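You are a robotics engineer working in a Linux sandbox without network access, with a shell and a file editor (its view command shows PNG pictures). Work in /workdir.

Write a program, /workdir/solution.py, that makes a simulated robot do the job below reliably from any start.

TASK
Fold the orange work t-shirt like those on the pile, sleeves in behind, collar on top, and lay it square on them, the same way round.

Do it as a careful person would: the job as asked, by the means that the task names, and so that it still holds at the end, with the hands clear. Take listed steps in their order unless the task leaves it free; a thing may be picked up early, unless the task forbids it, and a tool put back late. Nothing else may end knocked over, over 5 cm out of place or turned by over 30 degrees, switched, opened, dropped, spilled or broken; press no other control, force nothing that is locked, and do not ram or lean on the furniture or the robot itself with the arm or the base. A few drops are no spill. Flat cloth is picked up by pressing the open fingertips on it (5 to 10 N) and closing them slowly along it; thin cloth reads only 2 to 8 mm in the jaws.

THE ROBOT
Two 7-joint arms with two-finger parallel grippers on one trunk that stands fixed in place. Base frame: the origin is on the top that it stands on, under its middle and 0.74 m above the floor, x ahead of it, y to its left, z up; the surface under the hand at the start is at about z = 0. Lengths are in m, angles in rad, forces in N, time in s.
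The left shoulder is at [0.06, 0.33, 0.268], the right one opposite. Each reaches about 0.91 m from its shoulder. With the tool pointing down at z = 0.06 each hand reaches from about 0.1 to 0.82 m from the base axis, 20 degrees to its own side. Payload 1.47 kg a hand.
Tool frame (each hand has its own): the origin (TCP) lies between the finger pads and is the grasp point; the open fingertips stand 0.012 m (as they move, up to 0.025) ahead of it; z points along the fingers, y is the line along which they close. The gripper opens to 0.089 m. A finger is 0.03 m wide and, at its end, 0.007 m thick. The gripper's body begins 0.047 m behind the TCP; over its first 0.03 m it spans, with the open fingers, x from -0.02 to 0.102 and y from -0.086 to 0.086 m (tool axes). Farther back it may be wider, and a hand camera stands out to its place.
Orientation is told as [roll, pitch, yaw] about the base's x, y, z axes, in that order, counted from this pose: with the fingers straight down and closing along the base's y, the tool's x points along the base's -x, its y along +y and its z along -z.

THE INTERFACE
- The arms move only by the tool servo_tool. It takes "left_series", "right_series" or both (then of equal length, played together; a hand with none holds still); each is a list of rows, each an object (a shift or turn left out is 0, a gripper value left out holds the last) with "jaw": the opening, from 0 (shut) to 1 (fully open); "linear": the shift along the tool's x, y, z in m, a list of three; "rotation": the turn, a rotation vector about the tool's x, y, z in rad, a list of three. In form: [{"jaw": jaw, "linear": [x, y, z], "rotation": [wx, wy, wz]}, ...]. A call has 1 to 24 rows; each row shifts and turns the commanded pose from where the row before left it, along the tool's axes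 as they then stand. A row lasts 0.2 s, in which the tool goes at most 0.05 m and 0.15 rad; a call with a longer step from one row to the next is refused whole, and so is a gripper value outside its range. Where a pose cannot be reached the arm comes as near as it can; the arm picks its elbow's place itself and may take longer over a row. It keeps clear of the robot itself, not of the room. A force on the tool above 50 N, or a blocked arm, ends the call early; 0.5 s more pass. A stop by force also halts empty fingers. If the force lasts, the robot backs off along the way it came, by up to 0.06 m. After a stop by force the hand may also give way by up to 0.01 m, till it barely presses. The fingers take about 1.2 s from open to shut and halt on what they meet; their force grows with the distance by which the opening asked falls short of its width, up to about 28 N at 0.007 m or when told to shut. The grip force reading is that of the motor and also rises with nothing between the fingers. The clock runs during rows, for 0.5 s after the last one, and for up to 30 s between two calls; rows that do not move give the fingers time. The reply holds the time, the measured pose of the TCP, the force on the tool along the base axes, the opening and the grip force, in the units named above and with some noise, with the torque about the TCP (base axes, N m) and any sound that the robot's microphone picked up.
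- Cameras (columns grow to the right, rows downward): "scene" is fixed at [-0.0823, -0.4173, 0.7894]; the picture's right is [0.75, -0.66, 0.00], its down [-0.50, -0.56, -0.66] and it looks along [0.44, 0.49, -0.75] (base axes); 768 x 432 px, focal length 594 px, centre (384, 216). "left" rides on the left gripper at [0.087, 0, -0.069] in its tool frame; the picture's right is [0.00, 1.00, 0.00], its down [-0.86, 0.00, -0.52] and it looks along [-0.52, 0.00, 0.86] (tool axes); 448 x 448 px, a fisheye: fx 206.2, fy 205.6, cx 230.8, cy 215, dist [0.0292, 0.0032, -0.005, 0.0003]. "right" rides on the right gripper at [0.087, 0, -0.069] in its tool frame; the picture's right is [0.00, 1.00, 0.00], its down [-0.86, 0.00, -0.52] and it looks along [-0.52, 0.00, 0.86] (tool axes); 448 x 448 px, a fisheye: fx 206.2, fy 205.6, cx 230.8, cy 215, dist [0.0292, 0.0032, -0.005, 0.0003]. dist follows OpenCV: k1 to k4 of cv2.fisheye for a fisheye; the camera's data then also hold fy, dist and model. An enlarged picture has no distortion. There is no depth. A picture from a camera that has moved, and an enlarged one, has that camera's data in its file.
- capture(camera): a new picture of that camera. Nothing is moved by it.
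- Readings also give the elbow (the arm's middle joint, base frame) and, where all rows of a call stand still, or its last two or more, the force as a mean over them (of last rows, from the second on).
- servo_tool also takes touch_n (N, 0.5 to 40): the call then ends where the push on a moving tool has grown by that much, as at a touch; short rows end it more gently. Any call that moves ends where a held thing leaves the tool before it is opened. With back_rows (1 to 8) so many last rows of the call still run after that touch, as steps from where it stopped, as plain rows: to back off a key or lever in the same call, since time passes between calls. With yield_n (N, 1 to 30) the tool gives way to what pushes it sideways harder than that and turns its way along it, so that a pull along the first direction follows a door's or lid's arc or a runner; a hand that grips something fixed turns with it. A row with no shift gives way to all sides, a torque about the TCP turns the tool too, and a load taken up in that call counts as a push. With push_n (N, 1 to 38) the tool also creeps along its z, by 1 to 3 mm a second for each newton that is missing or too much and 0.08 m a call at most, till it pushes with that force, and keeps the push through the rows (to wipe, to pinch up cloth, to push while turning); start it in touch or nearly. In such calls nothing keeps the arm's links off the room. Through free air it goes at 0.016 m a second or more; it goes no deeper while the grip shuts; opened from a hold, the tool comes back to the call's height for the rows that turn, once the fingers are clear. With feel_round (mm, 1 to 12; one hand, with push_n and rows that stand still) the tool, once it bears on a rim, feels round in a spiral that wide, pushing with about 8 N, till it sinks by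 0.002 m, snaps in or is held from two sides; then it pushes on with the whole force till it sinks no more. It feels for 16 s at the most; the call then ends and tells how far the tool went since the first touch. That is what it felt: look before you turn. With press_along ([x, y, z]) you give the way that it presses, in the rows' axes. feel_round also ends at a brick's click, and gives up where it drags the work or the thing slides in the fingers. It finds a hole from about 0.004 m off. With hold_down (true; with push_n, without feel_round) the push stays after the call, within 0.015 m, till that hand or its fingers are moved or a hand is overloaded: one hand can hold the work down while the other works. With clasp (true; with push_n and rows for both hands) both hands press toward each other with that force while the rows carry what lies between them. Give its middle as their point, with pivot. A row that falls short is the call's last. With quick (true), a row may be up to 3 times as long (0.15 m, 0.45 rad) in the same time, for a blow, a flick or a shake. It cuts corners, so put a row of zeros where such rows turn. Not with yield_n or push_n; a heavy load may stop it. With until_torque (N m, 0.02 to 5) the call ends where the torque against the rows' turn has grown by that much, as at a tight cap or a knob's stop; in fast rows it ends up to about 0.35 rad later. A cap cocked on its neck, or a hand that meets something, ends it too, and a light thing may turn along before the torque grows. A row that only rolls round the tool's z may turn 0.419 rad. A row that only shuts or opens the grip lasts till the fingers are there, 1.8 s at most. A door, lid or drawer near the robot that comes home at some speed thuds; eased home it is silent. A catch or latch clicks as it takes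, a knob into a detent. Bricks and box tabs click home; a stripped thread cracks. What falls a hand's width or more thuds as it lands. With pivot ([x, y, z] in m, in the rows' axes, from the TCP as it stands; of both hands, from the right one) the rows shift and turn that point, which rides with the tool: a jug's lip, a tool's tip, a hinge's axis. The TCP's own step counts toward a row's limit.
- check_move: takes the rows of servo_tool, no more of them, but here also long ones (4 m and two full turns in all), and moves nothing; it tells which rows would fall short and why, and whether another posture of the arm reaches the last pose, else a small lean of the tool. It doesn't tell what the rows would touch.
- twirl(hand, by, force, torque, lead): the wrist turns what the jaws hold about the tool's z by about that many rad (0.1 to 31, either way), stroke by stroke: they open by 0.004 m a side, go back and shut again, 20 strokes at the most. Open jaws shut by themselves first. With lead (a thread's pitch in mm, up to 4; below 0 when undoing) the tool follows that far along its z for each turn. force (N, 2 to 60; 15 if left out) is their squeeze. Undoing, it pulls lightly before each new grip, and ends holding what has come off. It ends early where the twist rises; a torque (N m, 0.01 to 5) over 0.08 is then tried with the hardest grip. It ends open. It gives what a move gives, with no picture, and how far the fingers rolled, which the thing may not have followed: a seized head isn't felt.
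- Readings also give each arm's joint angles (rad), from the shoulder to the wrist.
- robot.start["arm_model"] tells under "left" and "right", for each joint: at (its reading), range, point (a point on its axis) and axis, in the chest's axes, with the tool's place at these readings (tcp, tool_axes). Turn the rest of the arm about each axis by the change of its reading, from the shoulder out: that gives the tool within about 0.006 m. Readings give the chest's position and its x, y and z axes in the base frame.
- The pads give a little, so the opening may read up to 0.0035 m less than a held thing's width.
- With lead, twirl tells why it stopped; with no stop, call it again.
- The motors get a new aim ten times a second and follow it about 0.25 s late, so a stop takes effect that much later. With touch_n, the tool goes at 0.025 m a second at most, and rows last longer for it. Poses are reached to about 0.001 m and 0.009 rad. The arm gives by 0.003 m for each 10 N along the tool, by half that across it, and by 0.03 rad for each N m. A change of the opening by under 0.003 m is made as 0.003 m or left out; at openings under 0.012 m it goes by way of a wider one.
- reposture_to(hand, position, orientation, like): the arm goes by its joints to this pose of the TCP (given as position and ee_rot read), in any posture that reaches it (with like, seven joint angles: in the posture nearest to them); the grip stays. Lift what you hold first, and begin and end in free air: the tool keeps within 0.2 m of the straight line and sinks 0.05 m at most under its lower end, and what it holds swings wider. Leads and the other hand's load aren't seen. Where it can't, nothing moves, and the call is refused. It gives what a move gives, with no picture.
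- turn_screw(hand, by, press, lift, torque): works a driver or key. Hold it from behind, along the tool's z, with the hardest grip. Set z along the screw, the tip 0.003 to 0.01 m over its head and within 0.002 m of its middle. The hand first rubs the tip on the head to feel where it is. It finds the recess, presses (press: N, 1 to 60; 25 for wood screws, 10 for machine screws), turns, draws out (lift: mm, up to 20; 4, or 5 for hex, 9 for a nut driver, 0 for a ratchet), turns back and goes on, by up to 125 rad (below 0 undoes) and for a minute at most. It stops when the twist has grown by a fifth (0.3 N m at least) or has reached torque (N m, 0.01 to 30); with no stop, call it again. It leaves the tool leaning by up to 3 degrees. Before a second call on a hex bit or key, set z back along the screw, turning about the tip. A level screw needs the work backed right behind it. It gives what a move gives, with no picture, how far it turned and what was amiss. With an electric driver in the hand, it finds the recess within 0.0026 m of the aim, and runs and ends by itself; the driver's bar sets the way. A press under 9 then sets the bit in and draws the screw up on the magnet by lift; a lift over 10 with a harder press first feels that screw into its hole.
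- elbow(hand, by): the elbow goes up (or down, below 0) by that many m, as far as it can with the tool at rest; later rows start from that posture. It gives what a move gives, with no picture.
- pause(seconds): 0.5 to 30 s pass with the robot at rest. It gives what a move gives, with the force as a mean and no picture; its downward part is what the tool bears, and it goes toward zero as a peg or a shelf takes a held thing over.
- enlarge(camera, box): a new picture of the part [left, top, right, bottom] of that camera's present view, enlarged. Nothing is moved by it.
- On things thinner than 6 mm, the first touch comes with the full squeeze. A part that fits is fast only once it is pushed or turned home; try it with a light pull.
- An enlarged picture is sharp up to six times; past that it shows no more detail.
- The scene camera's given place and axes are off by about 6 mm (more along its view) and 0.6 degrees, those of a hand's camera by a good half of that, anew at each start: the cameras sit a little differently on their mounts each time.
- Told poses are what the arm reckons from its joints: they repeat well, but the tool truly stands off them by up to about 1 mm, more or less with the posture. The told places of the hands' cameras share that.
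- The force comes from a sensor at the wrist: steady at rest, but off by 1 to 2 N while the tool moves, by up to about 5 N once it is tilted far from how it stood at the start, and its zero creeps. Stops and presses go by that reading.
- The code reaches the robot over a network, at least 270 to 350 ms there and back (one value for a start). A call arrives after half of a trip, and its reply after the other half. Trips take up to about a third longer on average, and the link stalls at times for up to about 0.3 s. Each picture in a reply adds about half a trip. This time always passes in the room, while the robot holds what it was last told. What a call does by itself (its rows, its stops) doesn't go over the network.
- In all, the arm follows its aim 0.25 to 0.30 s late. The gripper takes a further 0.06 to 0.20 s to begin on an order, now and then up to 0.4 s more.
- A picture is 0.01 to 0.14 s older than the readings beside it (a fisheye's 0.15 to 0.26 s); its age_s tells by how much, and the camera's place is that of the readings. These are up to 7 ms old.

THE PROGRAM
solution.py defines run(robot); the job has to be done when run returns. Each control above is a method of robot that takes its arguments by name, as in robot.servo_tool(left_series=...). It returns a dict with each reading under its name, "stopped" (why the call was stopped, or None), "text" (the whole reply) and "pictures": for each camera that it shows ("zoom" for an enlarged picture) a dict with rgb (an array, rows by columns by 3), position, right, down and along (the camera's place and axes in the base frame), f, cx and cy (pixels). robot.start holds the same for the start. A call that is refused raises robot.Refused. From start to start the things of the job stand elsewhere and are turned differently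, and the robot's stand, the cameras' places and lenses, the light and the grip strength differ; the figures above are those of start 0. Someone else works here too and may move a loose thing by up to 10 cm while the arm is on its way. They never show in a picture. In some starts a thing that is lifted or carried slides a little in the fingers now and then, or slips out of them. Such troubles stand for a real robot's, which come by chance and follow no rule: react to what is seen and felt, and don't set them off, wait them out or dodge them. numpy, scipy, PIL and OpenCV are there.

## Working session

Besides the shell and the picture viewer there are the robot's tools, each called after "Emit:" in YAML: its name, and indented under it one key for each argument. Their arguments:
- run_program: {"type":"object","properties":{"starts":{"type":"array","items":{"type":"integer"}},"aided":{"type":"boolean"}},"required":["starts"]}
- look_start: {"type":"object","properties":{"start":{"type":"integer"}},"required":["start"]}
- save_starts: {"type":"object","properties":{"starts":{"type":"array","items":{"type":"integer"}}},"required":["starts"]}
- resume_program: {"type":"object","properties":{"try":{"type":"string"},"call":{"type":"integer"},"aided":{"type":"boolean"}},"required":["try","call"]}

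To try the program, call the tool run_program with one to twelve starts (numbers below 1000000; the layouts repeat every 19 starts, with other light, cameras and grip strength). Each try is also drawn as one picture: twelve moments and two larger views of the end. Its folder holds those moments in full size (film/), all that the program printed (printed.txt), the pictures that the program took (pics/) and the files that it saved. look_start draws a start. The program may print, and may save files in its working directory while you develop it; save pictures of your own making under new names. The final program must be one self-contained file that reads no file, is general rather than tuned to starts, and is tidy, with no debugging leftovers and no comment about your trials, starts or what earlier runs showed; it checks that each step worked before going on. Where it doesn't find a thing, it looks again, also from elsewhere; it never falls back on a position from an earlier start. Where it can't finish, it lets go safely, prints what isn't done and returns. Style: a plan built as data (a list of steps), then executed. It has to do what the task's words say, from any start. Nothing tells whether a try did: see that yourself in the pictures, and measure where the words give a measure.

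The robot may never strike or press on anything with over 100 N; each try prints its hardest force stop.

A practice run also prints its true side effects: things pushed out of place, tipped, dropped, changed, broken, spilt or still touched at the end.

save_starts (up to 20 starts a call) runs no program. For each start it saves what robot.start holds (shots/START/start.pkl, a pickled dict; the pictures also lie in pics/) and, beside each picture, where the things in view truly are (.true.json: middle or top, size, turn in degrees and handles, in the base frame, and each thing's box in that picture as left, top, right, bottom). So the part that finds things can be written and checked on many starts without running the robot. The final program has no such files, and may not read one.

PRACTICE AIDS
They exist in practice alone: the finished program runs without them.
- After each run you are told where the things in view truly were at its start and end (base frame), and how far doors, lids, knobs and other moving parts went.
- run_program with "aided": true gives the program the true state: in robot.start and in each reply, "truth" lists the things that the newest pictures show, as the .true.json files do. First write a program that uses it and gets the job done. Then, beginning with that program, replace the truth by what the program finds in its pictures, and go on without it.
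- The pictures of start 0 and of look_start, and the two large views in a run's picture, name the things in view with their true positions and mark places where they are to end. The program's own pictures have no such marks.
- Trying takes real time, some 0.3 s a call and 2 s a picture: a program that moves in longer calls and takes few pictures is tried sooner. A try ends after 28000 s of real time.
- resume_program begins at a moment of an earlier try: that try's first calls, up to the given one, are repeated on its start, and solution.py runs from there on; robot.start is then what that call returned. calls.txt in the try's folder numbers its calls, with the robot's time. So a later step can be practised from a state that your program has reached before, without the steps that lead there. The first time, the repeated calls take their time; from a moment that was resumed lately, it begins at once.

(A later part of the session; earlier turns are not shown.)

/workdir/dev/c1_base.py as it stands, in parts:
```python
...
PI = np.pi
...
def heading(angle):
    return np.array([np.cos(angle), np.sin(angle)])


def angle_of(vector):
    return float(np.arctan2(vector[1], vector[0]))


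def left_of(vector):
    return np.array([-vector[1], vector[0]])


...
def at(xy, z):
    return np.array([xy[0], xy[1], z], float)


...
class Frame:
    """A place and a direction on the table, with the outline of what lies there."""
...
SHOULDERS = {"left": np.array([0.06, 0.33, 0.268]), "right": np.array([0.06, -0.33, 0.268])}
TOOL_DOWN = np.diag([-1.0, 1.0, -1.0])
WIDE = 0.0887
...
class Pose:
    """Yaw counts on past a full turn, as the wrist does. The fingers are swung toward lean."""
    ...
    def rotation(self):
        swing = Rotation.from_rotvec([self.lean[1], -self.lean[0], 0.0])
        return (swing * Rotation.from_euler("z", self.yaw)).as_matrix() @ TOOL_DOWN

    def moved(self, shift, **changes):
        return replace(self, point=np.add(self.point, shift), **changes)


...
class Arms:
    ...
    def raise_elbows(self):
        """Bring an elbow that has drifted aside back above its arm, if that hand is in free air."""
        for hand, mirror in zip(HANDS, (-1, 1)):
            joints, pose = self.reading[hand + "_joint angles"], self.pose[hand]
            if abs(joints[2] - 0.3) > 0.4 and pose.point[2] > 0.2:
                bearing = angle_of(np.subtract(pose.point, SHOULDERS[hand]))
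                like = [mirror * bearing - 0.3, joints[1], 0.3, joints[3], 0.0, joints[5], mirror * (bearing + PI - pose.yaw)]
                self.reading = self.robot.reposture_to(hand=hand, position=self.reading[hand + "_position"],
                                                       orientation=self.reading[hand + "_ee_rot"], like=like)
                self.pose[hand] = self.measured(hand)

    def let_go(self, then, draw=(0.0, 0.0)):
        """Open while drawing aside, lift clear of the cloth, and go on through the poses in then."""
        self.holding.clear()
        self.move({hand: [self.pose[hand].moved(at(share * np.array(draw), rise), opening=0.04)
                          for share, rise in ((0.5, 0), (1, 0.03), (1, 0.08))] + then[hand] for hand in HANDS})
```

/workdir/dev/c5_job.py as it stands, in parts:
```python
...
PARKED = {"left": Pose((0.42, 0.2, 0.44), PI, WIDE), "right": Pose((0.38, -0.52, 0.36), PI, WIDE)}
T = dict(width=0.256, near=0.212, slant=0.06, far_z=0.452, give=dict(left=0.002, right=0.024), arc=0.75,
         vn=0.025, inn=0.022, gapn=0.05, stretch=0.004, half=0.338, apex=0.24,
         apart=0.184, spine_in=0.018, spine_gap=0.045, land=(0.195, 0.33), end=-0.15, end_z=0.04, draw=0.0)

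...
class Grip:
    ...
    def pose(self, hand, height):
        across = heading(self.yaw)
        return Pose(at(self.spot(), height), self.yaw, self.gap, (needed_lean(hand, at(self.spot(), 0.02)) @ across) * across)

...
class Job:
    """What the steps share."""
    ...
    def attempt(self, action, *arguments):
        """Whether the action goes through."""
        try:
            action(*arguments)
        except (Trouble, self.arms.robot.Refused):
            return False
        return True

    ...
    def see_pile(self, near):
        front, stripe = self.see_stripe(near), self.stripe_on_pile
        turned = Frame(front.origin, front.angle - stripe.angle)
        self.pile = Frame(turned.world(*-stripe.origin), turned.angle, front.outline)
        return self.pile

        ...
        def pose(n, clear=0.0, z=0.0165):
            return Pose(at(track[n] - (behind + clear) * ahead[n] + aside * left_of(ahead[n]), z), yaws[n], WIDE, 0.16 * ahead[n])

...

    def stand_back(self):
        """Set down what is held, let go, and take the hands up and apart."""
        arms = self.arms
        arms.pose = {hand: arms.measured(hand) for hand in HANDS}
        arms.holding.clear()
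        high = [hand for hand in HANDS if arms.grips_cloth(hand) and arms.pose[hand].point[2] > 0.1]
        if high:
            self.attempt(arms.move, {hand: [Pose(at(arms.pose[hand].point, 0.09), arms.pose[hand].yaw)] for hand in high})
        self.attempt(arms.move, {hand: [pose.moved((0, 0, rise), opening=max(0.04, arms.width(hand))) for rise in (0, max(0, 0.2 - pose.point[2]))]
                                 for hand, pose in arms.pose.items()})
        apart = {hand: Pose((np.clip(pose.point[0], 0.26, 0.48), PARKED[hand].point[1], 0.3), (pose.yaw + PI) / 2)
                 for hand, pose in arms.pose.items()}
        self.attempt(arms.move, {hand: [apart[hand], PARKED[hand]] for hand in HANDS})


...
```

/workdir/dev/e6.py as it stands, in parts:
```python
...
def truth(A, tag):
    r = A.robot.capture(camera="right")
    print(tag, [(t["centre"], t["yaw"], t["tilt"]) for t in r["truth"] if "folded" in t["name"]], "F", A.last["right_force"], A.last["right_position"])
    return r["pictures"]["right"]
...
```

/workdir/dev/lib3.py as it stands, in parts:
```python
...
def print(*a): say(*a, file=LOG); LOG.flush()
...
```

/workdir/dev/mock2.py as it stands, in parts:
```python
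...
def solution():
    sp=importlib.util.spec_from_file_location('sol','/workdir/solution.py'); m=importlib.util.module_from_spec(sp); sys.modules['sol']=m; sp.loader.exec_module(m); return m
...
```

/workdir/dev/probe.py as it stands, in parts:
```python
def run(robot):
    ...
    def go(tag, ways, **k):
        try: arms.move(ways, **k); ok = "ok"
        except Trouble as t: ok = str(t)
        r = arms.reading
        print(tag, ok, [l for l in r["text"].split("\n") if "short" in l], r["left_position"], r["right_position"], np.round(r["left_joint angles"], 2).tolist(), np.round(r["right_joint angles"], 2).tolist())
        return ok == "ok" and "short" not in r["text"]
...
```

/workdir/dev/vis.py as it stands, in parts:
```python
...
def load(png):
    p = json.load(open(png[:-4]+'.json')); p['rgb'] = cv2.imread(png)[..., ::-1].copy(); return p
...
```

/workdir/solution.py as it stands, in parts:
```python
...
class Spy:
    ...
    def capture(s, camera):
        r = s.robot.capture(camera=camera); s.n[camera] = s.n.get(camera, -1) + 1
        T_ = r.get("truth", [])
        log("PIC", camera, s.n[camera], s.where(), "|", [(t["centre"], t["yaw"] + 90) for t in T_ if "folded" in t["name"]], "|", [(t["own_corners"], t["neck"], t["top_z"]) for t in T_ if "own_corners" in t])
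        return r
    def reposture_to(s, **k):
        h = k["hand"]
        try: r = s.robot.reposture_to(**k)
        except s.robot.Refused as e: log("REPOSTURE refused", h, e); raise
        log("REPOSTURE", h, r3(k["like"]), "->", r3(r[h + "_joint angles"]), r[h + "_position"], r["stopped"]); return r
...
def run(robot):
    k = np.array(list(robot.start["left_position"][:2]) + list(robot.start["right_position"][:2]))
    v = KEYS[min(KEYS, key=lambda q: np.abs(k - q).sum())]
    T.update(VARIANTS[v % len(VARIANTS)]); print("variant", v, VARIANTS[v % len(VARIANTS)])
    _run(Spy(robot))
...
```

```bash
cd /workdir; cat > tmp/fk.py <<'E'
import sys,pickle; sys.path.insert(0,'dev')
import numpy as np, kin
np.set_printoptions(precision=3,suppress=True,linewidth=200)
for s,qs in {6:[[-1.07, 0.28, -0.7, 2.44, 0.56, 0.64, 0.63],[-0.7, 0.02, -0.59, 2.76, 0.48, 0.37, 1.32]],14:[[-1.05, -0.06, -0.7, 2.8, 0.26, 0.44, 1.06],[-0.9, -0.11, -0.5, 2.89, 0.32, 0.35, 1.41]],7:[[-1.02, -0.24, -0.46, 3.0, 0.18, 0.35, 1.45]],8:[[-0.72, 0.2, -0.6, 2.55, 0.65, 0.45, 1.29]],10:[[-0.84, -0.15, -0.41, 2.99, 0.39, 0.26, 1.53]]}.items():
    A=kin.Arm('right',pickle.load(open('shots/%d/start.pkl'%s,'rb')))
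    for q in qs:
        P,R,_,_=A.fk(np.array(q)); print(s,P,'z',R[:,2],'y',R[:,1],'x',R[:,0])
E
python3 tmp/fk.py; grep -n "" runs/026_start14/calls.txt | tail -12 | cut -c1-200; grep -n "NOTE" runs/026_start*/log.txt | cut -c1-250 | head -30
```

```text
6 [-0.008 -0.715  0.022] z [ 0.153  0.046 -0.987] y [-0.273  0.962  0.003] x [-0.95  -0.269 -0.16 ]
6 [ 0.157 -0.644  0.021] z [ 0.157  0.011 -0.988] y [-0.083  0.997 -0.002] x [-0.984 -0.082 -0.157]
14 [ 0.025 -0.633  0.026] z [ 0.154  0.013 -0.988] y [-0.095  0.996 -0.002] x [-0.983 -0.094 -0.155]
14 [ 0.127 -0.613  0.023] z [ 0.162  0.013 -0.987] y [-0.033  0.999  0.008] x [-0.986 -0.032 -0.162]
7 [ 0.114 -0.585  0.027] z [ 0.166  0.004 -0.986] y [-0.053  0.999 -0.005] x [-0.985 -0.053 -0.166]
8 [ 0.156 -0.707  0.022] z [ 0.161 -0.015 -0.987] y [ 0.049  0.999 -0.007] x [-0.986  0.047 -0.162]
10 [ 0.156 -0.579  0.015] z [ 0.161  0.005 -0.987] y [0.011 1.    0.007] x [-0.987  0.012 -0.161]
53:53 142.3 s servo_tool
54:54 144.4 s servo_tool
55:55 144.8 s capture
56:56 148.5 s servo_tool
57:57 149.1 s capture
58:58 150.4 s servo_tool
59:59 150.8 s capture
60:60 156.9 s servo_tool
61:61 160.2 s servo_tool
62:62 162.9 s servo_tool
63:63 164.8 s servo_tool
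64:64 170.2 s servo_tool
```

View /workdir/runs/026_start14/film.png

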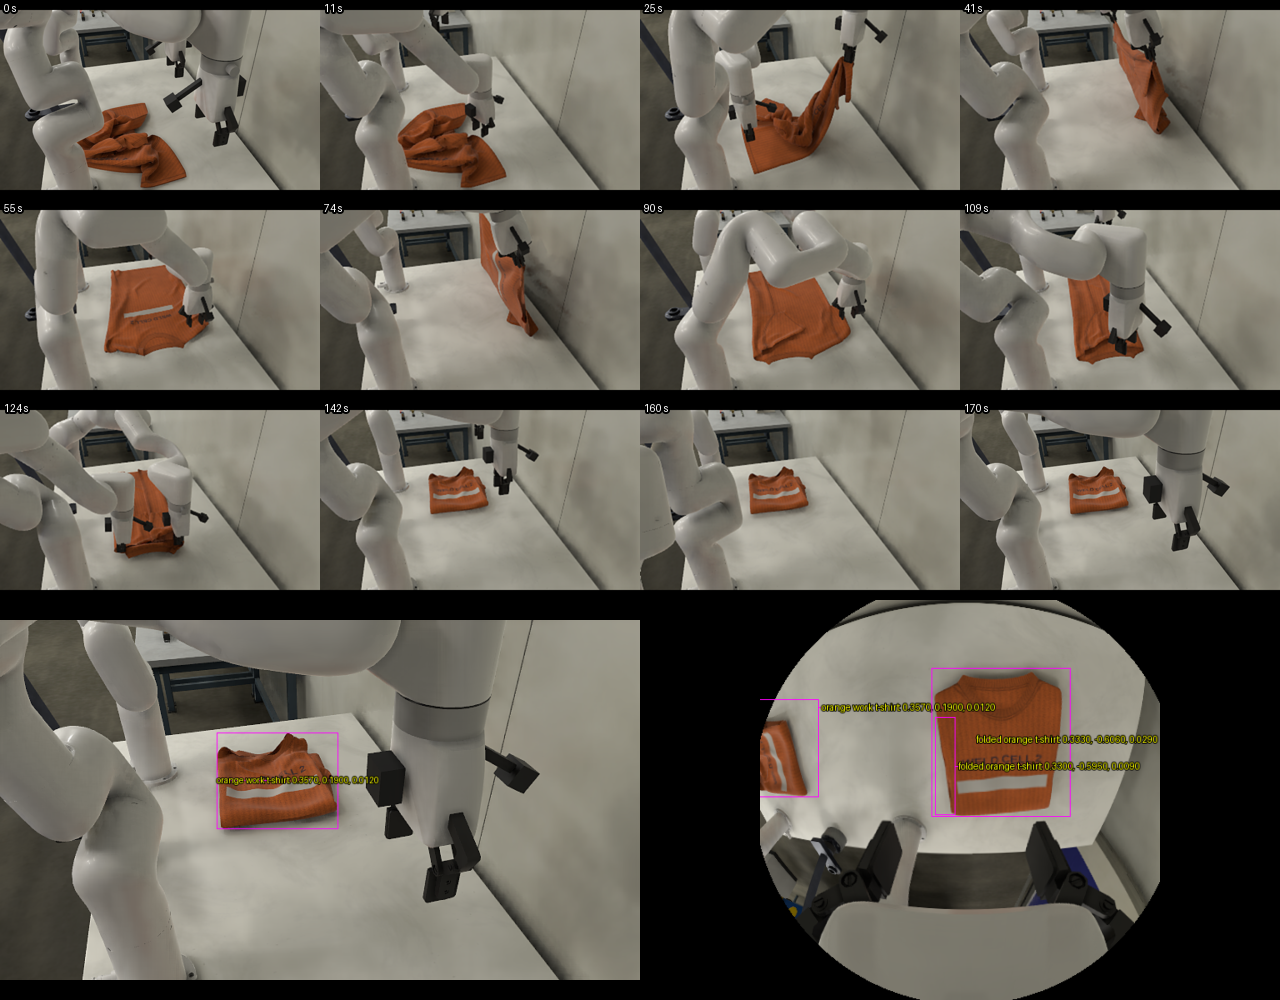

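```bash
cd /workdir; cat > dev/probe2.py <<'E'

def run(robot):
    job = Job(robot); arms = job.arms
    def rep(tag, ok):
        r = arms.reading
        print(tag, ok[:60], [l for l in r["text"].split("\n") if "short" in l], r["right_position"], r["right_force"], np.round(r["right_joint angles"], 2).tolist())
    def go(tag, ways, **k):
        try: arms.move(ways, **k); ok = "ok"
        except Trouble as t: ok = str(t)
        rep(tag, ok); return ok == "ok"
    go("park", {"left": [PARKED["left"]], "right": [Pose((0.42, -0.25, 0.3), PI, WIDE)]})
    r = arms.reading; pose = arms.pose["right"]; b = angle_of(np.subtract(pose.point, SHOULDERS["right"]))
    arms.reading = robot.reposture_to(hand="right", position=list(map(float, pose.point)), orientation=[0, 0, PI], like=[b - 0.3, -0.3, 0.3, 2.1, 0, 1.4, b])
    rep("rep", "ok")
    pile = job.see_pile(job.see_pile((0.26, -0.62)).origin)
    print("pile", pile.origin, pile.angle)
    angle = np.clip(0, pile.angle - 0.2, pile.angle + 0.2); way = heading((pile.angle + angle) / 2)
    goal = Frame(pile.origin + (0.383 - pile.origin[0]) / way[0] * way, angle)
    ways = []
    move = arms.move
    def spy(w, **k):
        ways.append((w, k))
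        if len(ways) == 3: k = dict(touch_n=15)
        try: move(w, **k); rep("shove %d" % len(ways), "ok")
        except Trouble as t: rep("shove %d" % len(ways), str(t)); raise
    arms.move = spy
    job.attempt(job.shove, 0, goal)
    arms.move = move
    for dz, step in ((0.012, 0.045), (0.006, 0.045), (0.003, 0.045), (0, 0.01), (0, 0.045)):
        go("up", {"right": [arms.pose["right"].moved((0, 0, 0.02)), Pose((0.34, -0.62, 0.3), PI + 0.9), Pose((0.34, -0.62, 0.44), PI)]})
        go(" a", ways[0][0]); go(" b", {"right": [ways[1][0]["right"][0].moved((0, 0, dz))]})
        go("TEST dz %.3f step %.3f" % (dz, step), {"right": [p.moved((0, 0, dz)) for p in ways[2][0]["right"][:-4]]}, step=step)
    job.stand_back()
E
sed '/^PLAN = \[/,$d' dev/c5_job.py > tmp/j.py; cat dev/c1_base.py tmp/j.py dev/probe2.py > solution.py; python3 -c "import ast;ast.parse(open('/workdir/solution.py').read())"
```

```text
(no output)
```

Emit:
run_program:
  starts: [14,7,18]
  aided: true

```text
start 14: the program ran to its end; ended at 134 s after 36 calls; force stops 0; side effects: shirt pile was pushed out of place; picture: runs/027_start14/film.png
truly, at the start (base frame, m): orange work t-shirt middle [0.212, -0.154, 0.017], its own corners (two of the hem, then the upper outer ends) [[0.372, 0.09, 0.002], [-0.014, -0.157, 0.002], [0.416, -0.337, 0.002], [0.218, -0.075, 0.07]], the middle of its top edge [0.255, -0.199, 0.04], 35% lying open; folded orange t-shirt middle [0.246, -0.62, 0.029], turned -85.0 degrees; folded orange t-shirt middle [0.249, -0.611, 0.009], turned -87.0 degrees
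truly, at the end (base frame, m): orange work t-shirt middle [0.212, -0.154, 0.017], its own corners (two of the hem, then the upper outer ends) [[0.372, 0.09, 0.002], [-0.014, -0.157, 0.002], [0.416, -0.337, 0.002], [0.218, -0.075, 0.07]], the middle of its top edge [0.255, -0.199, 0.04], 35% lying open; folded orange t-shirt middle [0.373, -0.611, 0.029], turned -89.0 degrees; folded orange t-shirt middle [0.374, -0.609, 0.009], turned -92.0 degrees
15]
pile [ 0.24628068 -0.6206957 ] 0.09395242193459286
shove 1 ok [] [0.0257, -0.6298, 0.0858] [-0.4, 0.4, -0.1] [-1.08, -0.36, -0.74, 2.78, -0.13, 0.69, 1.37]
shove 2 ok [] [0.0262, -0.6298, 0.0223] [0.0, 0.4, -0.4] [-0.85, -0.06, -0.9, 2.81, 0.26, 0.43, 1.06]
shove 3 stopped in row 9 (right hand): the force on the tool changed [] [0.1443, -0.6088, 0.0191] [-1.1, 1.2, 1.3] [-0.68, -0.11, -0.65, 2.91, 0.34, 0.29, 1.47]
up ok [] [0.3415, -0.6226, 0.4369] [-0.5, 0.3, -0.6] [0.02, -0.24, -0.68, 1.62, -0.15, 1.71, -0.66]
 a ok [] [0.0273, -0.6299, 0.0847] [-0.3, -0.1, 0.2] [-0.85, -0.45, -0.99, 2.77, -0.34, 0.72, 1.53]
 b ok [] [0.0264, -0.6299, 0.0331] [-0.6, 0.2, 0.0] [-0.58, -0.22, -1.25, 2.8, -0.13, 0.48, 1.35]
TEST dz 0.012 step 0.045 ok [] [0.162, -0.6065, 0.0288] [-2.7, 0.2, 2.7] [-0.4, -0.2, -0.95, 2.91, -0.04, 0.32, 1.82]
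up ok [] [0.3406, -0.6233, 0.4378] [-0.5, 0.1, 0.0] [0.48, -0.39, -0.96, 1.61, -0.32, 1.76, -0.51]
 a ok [] [0.0257, -0.6302, 0.0857] [-0.4, 0.1, -0.1] [-0.68, -0.6, -1.18, 2.75, -0.57, 0.8, 1.71]
 b ok [] [0.0257, -0.6294, 0.0287] [-0.2, 0.6, 0.4] [-0.4, -0.41, -1.53, 2.78, -0.55, 0.53, 1.65]
TEST dz 0.006 step 0.045 ok [] [0.1605, -0.6068, 0.0232] [-2.8, -0.3, 2.7] [-0.12, -0.27, -1.34, 2.89, -0.37, 0.32, 2.04]
up ok [] [0.3424, -0.6247, 0.4398] [0.0, 0.5, 0.0] [0.73, -0.55, -1.04, 1.57, -0.47, 1.83, -0.37]
 a ok [] [0.0253, -0.6291, 0.0864] [-0.1, 0.5, 0.2] [-0.6, -0.74, -1.27, 2.73, -0.74, 0.89, 1.84]
 b ok [] [0.0254, -0.6287, 0.0265] [-0.4, 0.2, 0.7] [-0.37, -0.59, -1.6, 2.75, -0.83, 0.63, 1.85]
TEST dz 0.003 step 0.045 ok [] [0.1606, -0.6056, 0.0208] [-1.8, 0.0, 0.8] [0.0, -0.41, -1.53, 2.86, -0.73, 0.39, 2.3]
up ok [] [0.3414, -0.6244, 0.4404] [-0.7, 0.2, 0.4] [0.86, -0.66, -1.04, 1.56, -0.58, 1.91, -0.27]
 a ok [] [0.0249, -0.6281, 0.0874] [-0.1, 0.1, 0.2] [-0.57, -0.83, -1.3, 2.72, -0.83, 0.96, 1.92]
 b ok [] [0.0247, -0.6273, 0.0244] [-0.2, 0.6, 0.4] [-0.36, -0.71, -1.63, 2.74, -0.98, 0.72, 1.96]
TEST dz 0.000 step 0.010 ok [] [0.1598, -0.6049, 0.0179] [-1.0, -0.3, -0.4] [0.04, -0.56, -1.62, 2.83, -0.99, 0.5, 2.48]
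up ok [] [0.3414, -0.6257, 0.44] [-0.3, -0.2, -0.3] [0.91, -0.71, -1.03, 1.55, -0.63, 1.94, -0.23]
 a ok [] [0.0249, -0.6265, 0.0867] [-0.3, 0.1, 0.1] [-0.54, -0.9, -1.32, 2.71, -0.88, 1.01, 1.96]
 b ok [] [0.025, -0.6272, 0.0248] [-0.2, 0.3, 0.2] [-0.36, -0.81, -1.63, 2.72, -1.06, 0.8, 2.01]
TEST dz 0.000 step 0.045 ok [] [0.1601, -0.6044, 0.0185] [-0.4, 0.2, -0.1] [0.03, -0.67, -1.63, 2.82, -1.11, 0.59, 2.56]

start 7: the program ran to its end; ended at 135 s after 38 calls; force stops 0; side effects: shirt pile was pushed out of place; picture: runs/027_start7/film.png
truly, at the start (base frame, m): orange work t-shirt middle [0.192, -0.135, 0.017], its own corners (two of the hem, then the upper outer ends) [[0.311, 0.132, 0.002], [-0.031, -0.174, 0.002], [0.423, -0.282, 0.002], [0.186, -0.055, 0.07]], the middle of its top edge [0.242, -0.172, 0.04], 35% lying open; folded orange t-shirt middle [0.229, -0.594, 0.029], turned -82.0 degrees; folded orange t-shirt middle [0.231, -0.582, 0.009], turned -85.0 degrees
truly, at the end (base frame, m): orange work t-shirt middle [0.192, -0.135, 0.017], its own corners (two of the hem, then the upper outer ends) [[0.311, 0.132, 0.002], [-0.031, -0.174, 0.002], [0.423, -0.282, 0.002], [0.186, -0.055, 0.07]], the middle of its top edge [0.242, -0.172, 0.04], 35% lying open; folded orange t-shirt middle [0.383, -0.578, 0.029], turned -89.0 degrees; folded orange t-shirt middle [0.39, -0.575, 0.009], turned -92.0 degrees
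2, 1.32]
shove 2 ok [] [0.0131, -0.6066, 0.0231] [-1.1, 0.2, -0.3] [-0.97, -0.15, -0.89, 2.87, 0.07, 0.43, 1.09]
shove 3 ok [] [0.1557, -0.5645, 0.0183] [-0.1, 0.4, -0.2] [-0.8, -0.23, -0.5, 3.05, 0.19, 0.25, 1.67]
shove 4 ok [] [0.3, -0.5639, 0.2716] [-0.4, 0.4, 0.0] [-0.61, -0.49, -0.14, 2.37, -0.07, 1.25, 1.39]
shove 5 ok [] [0.4494, -0.5784, 0.4414] [-0.4, 0.4, -0.1] [-0.29, 0.02, -0.29, 1.4, 0.01, 1.72, -0.58]
up ok [] [0.3392, -0.6196, 0.4405] [-0.8, -0.1, -0.7] [-0.41, -0.21, -0.33, 1.63, -0.07, 1.7, -0.74]
 a ok [] [0.0122, -0.6072, 0.0867] [-0.7, 0.3, 0.4] [-1.23, -0.43, -0.66, 2.83, -0.17, 0.72, 1.29]
 b ok [] [0.0124, -0.6072, 0.0354] [-0.5, 0.1, -0.2] [-1.08, -0.2, -0.79, 2.86, 0.0, 0.49, 1.13]
TEST dz 0.012 step 0.045 ok [] [0.1614, -0.5683, 0.0298] [-0.4, 0.3, -0.1] [-0.87, -0.27, -0.41, 3.03, 0.14, 0.32, 1.71]
up ok [] [0.3388, -0.6196, 0.4412] [-0.5, 0.4, 0.4] [-0.02, -0.25, -0.64, 1.63, -0.15, 1.71, -0.66]
 a ok [] [0.0127, -0.6075, 0.0874] [-0.2, 0.7, -0.1] [-0.99, -0.53, -0.94, 2.82, -0.4, 0.77, 1.47]
 b ok [] [0.0126, -0.608, 0.0309] [-0.1, 0.2, -0.6] [-0.73, -0.29, -1.21, 2.86, -0.29, 0.49, 1.34]
TEST dz 0.006 step 0.045 ok [] [0.1598, -0.5683, 0.0248] [-0.4, 0.5, -0.8] [-0.6, -0.29, -0.8, 3.03, -0.15, 0.3, 1.89]
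up ok [] [0.339, -0.6197, 0.4431] [0.1, 1.0, 0.3] [0.43, -0.38, -0.92, 1.61, -0.31, 1.76, -0.52]
 a ok [] [0.0108, -0.6072, 0.0888] [-0.6, 0.6, -0.7] [-0.81, -0.7, -1.14, 2.79, -0.65, 0.87, 1.66]
 b ok [] [0.0111, -0.6073, 0.0284] [-0.3, 0.3, -0.3] [-0.56, -0.49, -1.47, 2.82, -0.7, 0.58, 1.63]
TEST dz 0.003 step 0.045 ok [] [0.16, -0.5689, 0.023] [-0.1, 0.9, -0.5] [-0.37, -0.36, -1.14, 3.0, -0.55, 0.33, 2.16]
up ok [] [0.3377, -0.6201, 0.4438] [-0.4, 0.3, -0.4] [0.73, -0.58, -1.0, 1.58, -0.5, 1.86, -0.35]
 a ok [] [0.0095, -0.6072, 0.0889] [-0.5, 0.4, -0.8] [-0.7, -0.87, -1.25, 2.77, -0.82, 1.0, 1.78]
 b ok [] [0.0105, -0.6076, 0.0271] [-0.6, 0.1, 0.1] [-0.51, -0.74, -1.57, 2.78, -0.98, 0.76, 1.83]
TEST dz 0.000 step 0.010 ok [] [0.1591, -0.5688, 0.021] [-0.3, 0.7, -0.6] [-0.18, -0.54, -1.44, 2.96, -0.96, 0.46, 2.43]
up ok [] [0.3371, -0.6204, 0.4447] [-0.4, 0.2, -0.6] [0.86, -0.69, -1.0, 1.56, -0.61, 1.93, -0.26]
 a ok [] [0.0091, -0.607, 0.0903] [-0.6, 0.3, -0.9] [-0.65, -1.01, -1.29, 2.75, -0.93, 1.1, 1.86]
 b ok [] [0.0099, -0.6072, 0.0274] [-0.4, 0.4, -0.5] [-0.51, -0.92, -1.58, 2.77, -1.12, 0.9, 1.92]
TEST dz 0.000 step 0.045 ok [] [0.1585, -0.5691, 0.0219] [-0.4, 0.3, -0.4] [-0.14, -0.78, -1.53, 2.93, -1.2, 0.67, 2.59]

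start 18: the program ran to its end; ended at 116 s after 38 calls; force stops 0; side effects: shirt pile was pushed out of place; picture: runs/027_start18/film.png
truly, at the start (base frame, m): orange work t-shirt middle [0.218, -0.139, 0.017], its own corners (two of the hem, then the upper outer ends) [[0.374, 0.108, 0.002], [-0.008, -0.146, 0.002], [0.426, -0.318, 0.002], [0.223, -0.06, 0.07]], the middle of its top edge [0.262, -0.183, 0.04], 35% lying open; folded orange t-shirt middle [0.204, -0.596, 0.029], turned -92.0 degrees; folded orange t-shirt middle [0.21, -0.596, 0.009], turned -95.0 degrees
truly, at the end (base frame, m): orange work t-shirt middle [0.218, -0.139, 0.017], its own corners (two of the hem, then the upper outer ends) [[0.374, 0.108, 0.002], [-0.008, -0.146, 0.002], [0.426, -0.318, 0.002], [0.223, -0.06, 0.07]], the middle of its top edge [0.262, -0.183, 0.04], 35% lying open; folded orange t-shirt middle [0.407, -0.591, 0.029], turned -87.0 degrees; folded orange t-shirt middle [0.373, -0.582, 0.009], turned -87.0 degrees
, -0.5, -0.69, 2.88, -0.24, 0.73, 1.41]
shove 2 ok [] [-0.0135, -0.5885, 0.0232] [0.0, 0.1, -0.2] [-1.12, -0.21, -0.88, 2.92, -0.03, 0.41, 1.22]
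shove 3 stopped in row 6 (right hand): the force on the tool changed [] [0.0446, -0.5918, 0.0179] [0.2, 0.0, -0.2] [-1.0, -0.2, -0.77, 2.97, 0.06, 0.34, 1.35]
up ok [] [0.3398, -0.6202, 0.4397] [-0.5, 0.2, -0.1] [0.02, -0.25, -0.67, 1.62, -0.16, 1.72, -0.66]
 a ok [] [-0.0141, -0.5877, 0.0848] [0.1, 0.0, -0.2] [-1.09, -0.62, -0.98, 2.86, -0.51, 0.8, 1.61]
 b ok [] [-0.0145, -0.5885, 0.0337] [0.2, 0.0, -0.2] [-0.9, -0.4, -1.22, 2.89, -0.49, 0.52, 1.54]
TEST dz 0.012 step 0.045 ok [] [0.1602, -0.6009, 0.0315] [-7.2, 1.5, 12.4] [-0.4, -0.26, -1.0, 2.92, -0.19, 0.34, 1.93]
up stopped in row 3 (right hand): the held thing left the tool; [] [0.169, -0.5995, 0.0602] [-0.1, 0.2, -0.4] [-0.52, -0.4, -0.88, 2.91, -0.33, 0.48, 1.89]
 a ok [] [-0.0143, -0.5878, 0.085] [0.2, -0.1, -0.2] [-0.94, -0.79, -1.16, 2.84, -0.74, 0.91, 1.77]
 b ok [] [-0.0135, -0.5883, 0.0283] [-0.2, 0.0, 0.0] [-0.74, -0.58, -1.45, 2.86, -0.83, 0.62, 1.78]
TEST dz 0.006 step 0.045 ok [] [0.1607, -0.6011, 0.0264] [-7.2, 0.9, 12.4] [-0.13, -0.37, -1.39, 2.9, -0.59, 0.37, 2.2]
up stopped in row 3 (right hand): the held thing left the tool; [] [0.1699, -0.599, 0.0545] [-0.1, 0.2, -0.1] [-0.26, -0.52, -1.21, 2.88, -0.69, 0.55, 2.14]
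 a ok [] [-0.0144, -0.5878, 0.085] [0.1, 0.2, 0.0] [-0.79, -1.09, -1.29, 2.8, -0.99, 1.14, 1.98]
 b ok [] [-0.0146, -0.5875, 0.025] [0.1, 0.1, -0.1] [-0.68, -1.0, -1.58, 2.81, -1.21, 0.96, 2.03]
TEST dz 0.003 step 0.045 ok [] [0.1604, -0.5985, 0.0195] [-0.8, 0.6, -0.4] [-0.01, -0.91, -1.63, 2.82, -1.29, 0.79, 2.67]
up ok [] [0.339, -0.62, 0.4404] [-0.3, 0.1, 0.0] [0.96, -0.8, -0.97, 1.57, -0.7, 1.99, -0.16]
 a ok [] [-0.0144, -0.5882, 0.0859] [-0.1, 0.0, 0.1] [-0.75, -1.22, -1.32, 2.79, -1.07, 1.26, 2.03]
 b ok [] [-0.0145, -0.5884, 0.0227] [-0.1, 0.0, 0.1] [-0.66, -1.17, -1.6, 2.8, -1.3, 1.1, 2.08]
TEST dz 0.000 step 0.010 ok [] [0.1601, -0.5991, 0.0164] [-0.1, 0.2, 0.1] [-0.01, -1.13, -1.65, 2.8, -1.41, 0.99, 2.72]
up ok [] [0.3398, -0.6199, 0.4406] [-0.2, 0.0, -0.1] [1.02, -0.86, -0.95, 1.56, -0.76, 2.03, -0.12]
 a ok [] [-0.0146, -0.5883, 0.0859] [-0.2, 0.1, 0.0] [-0.72, -1.31, -1.34, 2.78, -1.12, 1.33, 2.07]
 b ok [] [-0.0149, -0.5883, 0.0228] [-0.1, -0.2, 0.1] [-0.67, -1.27, -1.6, 2.79, -1.35, 1.2, 2.1]
TEST dz 0.000 step 0.045 ok [] [0.1607, -0.5992, 0.0174] [-0.3, 0.2, -0.1] [-0.03, -1.26, -1.64, 2.8, -1.46, 1.11, 2.73]
```

```bash
cd /workdir; grep -n -A32 "def shove" runs/024_start2/solution.py | head -60; grep -h -A1 "== shove" runs/024_start*/log.txt runs/026_start*/log.txt | grep "^    r" | awk '{gsub(/[\[\],]/,""); if ($4<0.03) print $2,$3,$4,$6,$7,$8}' | sort -k6 -n | tail -20
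```

```text
474:    def shove(self, side, goal):
475-        """Steer the pile to goal with the open fingers against its side; side is the push's direction on it."""
476-        pile, arms = self.pile, self.arms
477-        way, turn = goal.origin - pile.origin, goal.angle - pile.angle
478-        length = np.linalg.norm(way)
479-        share = np.linspace(0, 1, int(np.ceil(length / 0.02)) + 1)
480-        swerve = np.clip(wrap(angle_of(way) - side - pile.angle - turn / 2, 0), -0.5 * length, 0.5 * length)
481-        yaws = pile.angle + side + turn * share + 6 * share * (1 - share) * swerve
482-        ahead = heading(yaws).T
483-        track = np.vstack([(0, 0), np.cumsum((ahead[1:] + ahead[:-1]) / 2 * length * share[1], 0)])
484-        track = pile.origin + track + share[:, None] * (way - track[-1])
485-        behind = PILE_HALF[round(side / QUARTER) % 2] + 0.016
486-        aside = np.clip(-0.016 * turn / length, -0.035, 0.035)
487-        if (track[0] - (behind + CAMERA_OUT) * ahead[0])[0] > FARTHEST:
488-            yaws -= PI
489-
490-        def pose(n, clear=0.0, z=0.0165):
491-            return Pose(at(track[n] - (behind + clear) * ahead[n] + aside * left_of(ahead[n]), z), yaws[n], WIDE, 0.16 * ahead[n])
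492-
493-        approach = Pose(at(np.clip(pose(0).point[:2], (0.3, -1), (0.45, 1)), 0.27), (arms.pose["right"].yaw + 2 * yaws[0]) / 3, WIDE)
494-        arms.move({"right": [approach, pose(0, 0.018, 0.14), pose(0, 0.018, 0.07)]})
495-        arms.move({"right": [pose(0, 0.018, 0.022)]}, touch_n=8)
496-        arms.move({"right": [pose(0, 0.016), pose(0, 0.006)] + [pose(n) for n in range(len(track))] + [pose(-1), pose(-1, 0.012), pose(-1, 0.025)]})
497-        leave = Pose(at(np.clip(pose(-1).point[:2], (0.3, -1), (0.45, 1)), 0.27), (2 * yaws[-1] + PI) / 3, WIDE)
498-        arms.move({"right": [pose(-1, 0.025, 0.14), leave]})
499-        self.see_pile(goal.origin)
500-
501-
502-# ---------------------------------------------------------------- the steps
503-
504-def spread_out(job):
505-    """Take the shirt by one shoulder and by the hem below it, let it hang, and draw it out flat."""
506-    arms = job.arms
0.3821 -0.5555 0.0186 -1.0 -2.0 1.2
0.3849 -0.5945 0.0189 -0.1 -1.3 1.2
0.3916 -0.2393 0.0185 1.0 2.8 1.2
0.3917 -0.5754 0.0184 0.1 -1.8 1.2
0.1142 -0.582 0.0258 -1.7 -0.7 1.3
0.3716 -0.5852 0.0148 -0.2 -1.5 1.3
0.3709 -0.5211 0.0164 -0.4 -1.6 1.4
0.1383 -0.6435 0.0145 0.5 0.5 1.5
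0.3716 -0.5886 0.0179 -1.1 -1.3 1.5
0.4104 -0.2905 0.016 1.6 2.3 1.5
0.363 -0.5845 0.0183 0.0 -1.9 1.7
0.3846 -0.2561 0.0176 -0.2 2.6 1.7
0.3408 -0.557 0.0197 0.0 -1.6 1.9
0.1267 -0.6157 0.0246 -1.1 -0.5 2.1
0.3816 -0.2727 0.0172 0.9 2.8 2.2
0.1009 -0.5979 0.0227 -0.1 -0.5 2.3
0.3804 -0.2794 0.0172 1.3 2.2 2.8
0.1546 -0.6441 0.0213 -0.1 -1.4 4.1
0.3334 -0.5415 0.0145 0.1 -3.5 4.2
0.3755 -0.3524 0.0143 0.1 3.7 7.1
```

```bash
cd /workdir; python3 - <<'E'
import cv2,glob
f=sorted(glob.glob('runs/026_start10/pics/*_left.png'))[-1]
im=cv2.imread(f); print(f)
c=cv2.resize(im[120:300,230:370],None,fx=6,fy=6,interpolation=cv2.INTER_CUBIC)
cv2.imwrite('tmp/a.jpg',c)
E
cat shots/14/pics/*right.true.json | head -c 2500
```

```text
runs/026_start10/pics/124_left.png
{"time_s": 0.0, "things": [{"name": "orange work t-shirt", "centre": [0.212, -0.154, 0.017], "corners": [[-0.014, -0.157, 0.002], [0.412, -0.364, 0.002], [0.372, 0.09, 0.002], [0.11, 0.01, 0.005]], "top_z": 0.075, "own_corners": [[0.372, 0.09, 0.002], [-0.014, -0.157, 0.002], [0.416, -0.337, 0.002], [0.218, -0.075, 0.07]], "lies_open": 0.35, "neck": [0.255, -0.199, 0.04], "box": [264, -25, 470, 180]}, {"name": "folded orange t-shirt", "centre": [0.246, -0.62, 0.029], "size": [0.286, 0.372, 0.02], "yaw": -85.0, "tilt": 0, "foot_top_z": [0.02, 0.039], "box": [24, -26, 236, 180]}, {"name": "folded orange t-shirt", "centre": [0.249, -0.611, 0.009], "size": [0.286, 0.372, 0.02], "yaw": -87.0, "tilt": 0, "foot_top_z": [-0.004, 0.022], "box": [208, -25, 234, 110]}]}
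```

View /workdir/tmp/a.jpg

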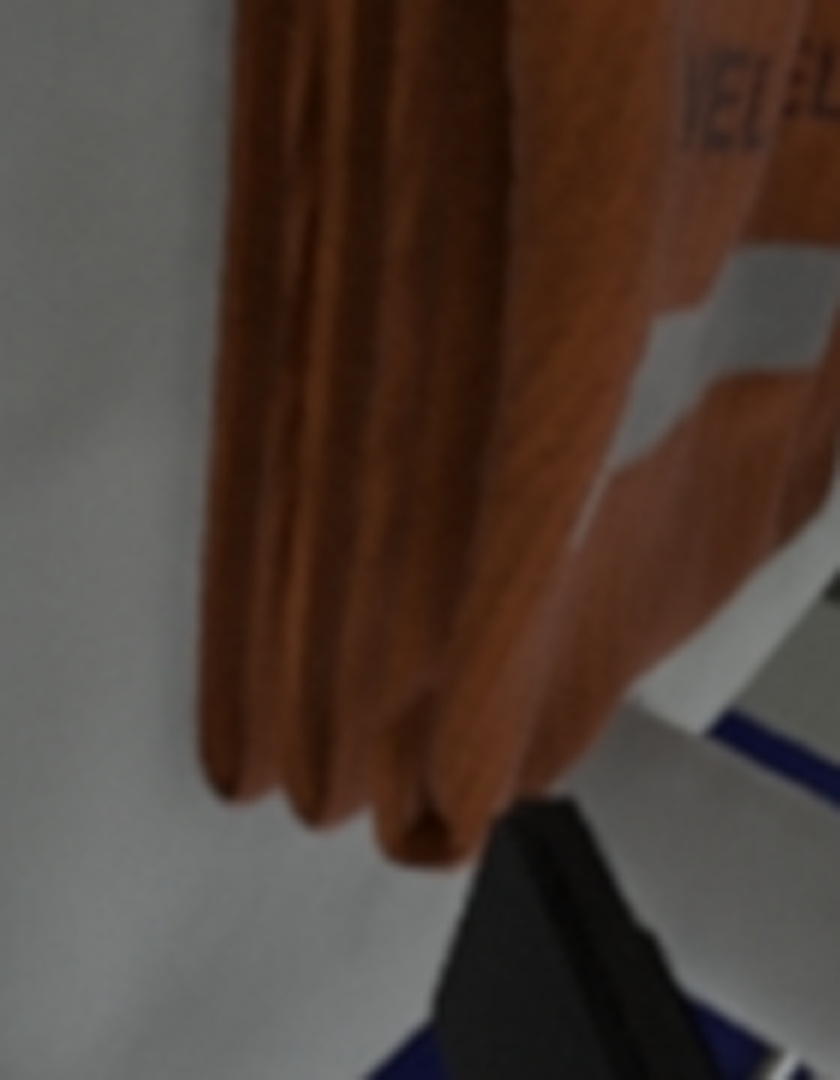

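```bash
cd /workdir; python3 - <<'E'
import re
s=open('dev/c1_base.py').read()
old=s[s.index("                self.reading = self.robot.reposture_to("):s.index("    def let_go")]
new='''                turned = Rotation.from_matrix(pose.rotation() @ TOOL_DOWN).as_euler("xyz")
                self.reading = self.robot.reposture_to(hand=hand, position=list(map(float, pose.point)), orientation=turned.tolist(), like=like)

'''
s=s.replace(old,new); open('dev/c1_base.py','w').write(s)
s=open('dev/c5_job.py').read()
old=s[s.index("        def pose(n, clear=0.0, z=0.0165):"):s.index("    def stand_back")]
new='''        def pose(n, clear=0.0, up=0.0):
            z = T["z0"] + T["rise"] * share[n] + up
            return Pose(at(track[n] - (behind + clear) * ahead[n] + aside * left_of(ahead[n]), z), yaws[n], WIDE, T["lean"] * ahead[n])

        def above(n, yaw):
            return Pose(at(np.clip(pose(n).point[:2], (0.3, -1), (0.45, 1)), 0.27), (yaw + 2 * yaws[n]) / 3, WIDE)

        arms.move({"right": [above(0, arms.pose["right"].yaw), pose(0, 0.018, 0.12), pose(0, 0.018, 0.07)]})
        arms.move({"right": [pose(0, 0.018, 0.005)]}, touch_n=8)
        arms.move({"right": [pose(0, 0.016), pose(0, 0.006)] + [pose(n) for n in range(len(track))] + [pose(-1)]}, **T["guard"])
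        arms.move({"right": [pose(-1, 0.012), pose(-1, 0.025), pose(-1, 0.025, 0.12), above(-1, PI)]})
        self.see_pile(goal.origin)

'''
s=s.replace(old,new).replace("draw=0.0)","draw=0.0,\n         z0=0.0165, rise=0.01, lean=0.16, guard={})")
open('dev/c5_job.py','w').write(s)
E
cat > dev/probe2.py <<'E'

def run(robot):
    job = Job(robot); arms = job.arms
    arms.move({"left": [PARKED["left"]], "right": [Pose((0.42, -0.25, 0.3), PI, WIDE)]})
    home = job.see_pile(job.see_pile((0.26, -0.62)).origin)
    move = arms.move; out = []
    def spy(w, **k):
        push = len(w.get("right", [])) > 5
        try: move(w, **k)
        except Trouble as t: out.append("STOP(%s %s)" % (str(t)[11:17], str(t)[31:58])); raise
        if push: out.append("dz%+.1f F%s" % (1000 * (arms.reading["right_position"][2] - w["right"][-1].point[2]), [round(v) for v in arms.reading["right_force"]]))
    arms.move = spy
    G = dict(touch_n=8)
    for name, v in (("flat slow", dict(rise=0, lean=0.16, guard=G)), ("rise slow", dict(rise=0.01, lean=0.16, guard=G)), ("rise fast", dict(rise=0.01, lean=0.16, guard={})),
                    ("rise lean0 slow", dict(rise=0.01, lean=0.03, guard=G)), ("rise lean.3 slow", dict(rise=0.01, z0=0.018, lean=0.3, guard=G))):
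        T.update(v); del out[:]
        arms.raise_elbows()
        pile = job.pile
        angle = np.clip(0, pile.angle - 0.2, pile.angle + 0.2); way = heading((pile.angle + angle) / 2)
        for side, goal in ((0, Frame(pile.origin + (0.383 - pile.origin[0]) / way[0] * way, angle)), (PI, home)):
            if not job.attempt(job.shove, side, goal):
                job.stand_back(); job.see_pile(job.see_pile(job.pile.origin).origin)
        t = [x for x in robot.capture(camera="right")["truth"] if "folded" in x["name"]]
        print(name, out, np.round(np.subtract(t[0]["centre"], t[-1]["centre"])[:2], 3).tolist(), t[0]["yaw"] - t[-1]["yaw"])
E
sed '/^PLAN = \[/,$d' dev/c5_job.py > tmp/j.py; cat dev/c1_base.py tmp/j.py dev/probe2.py > solution.py; python3 -c "import ast;ast.parse(open('/workdir/solution.py').read())"
```

```text
(no output)
```

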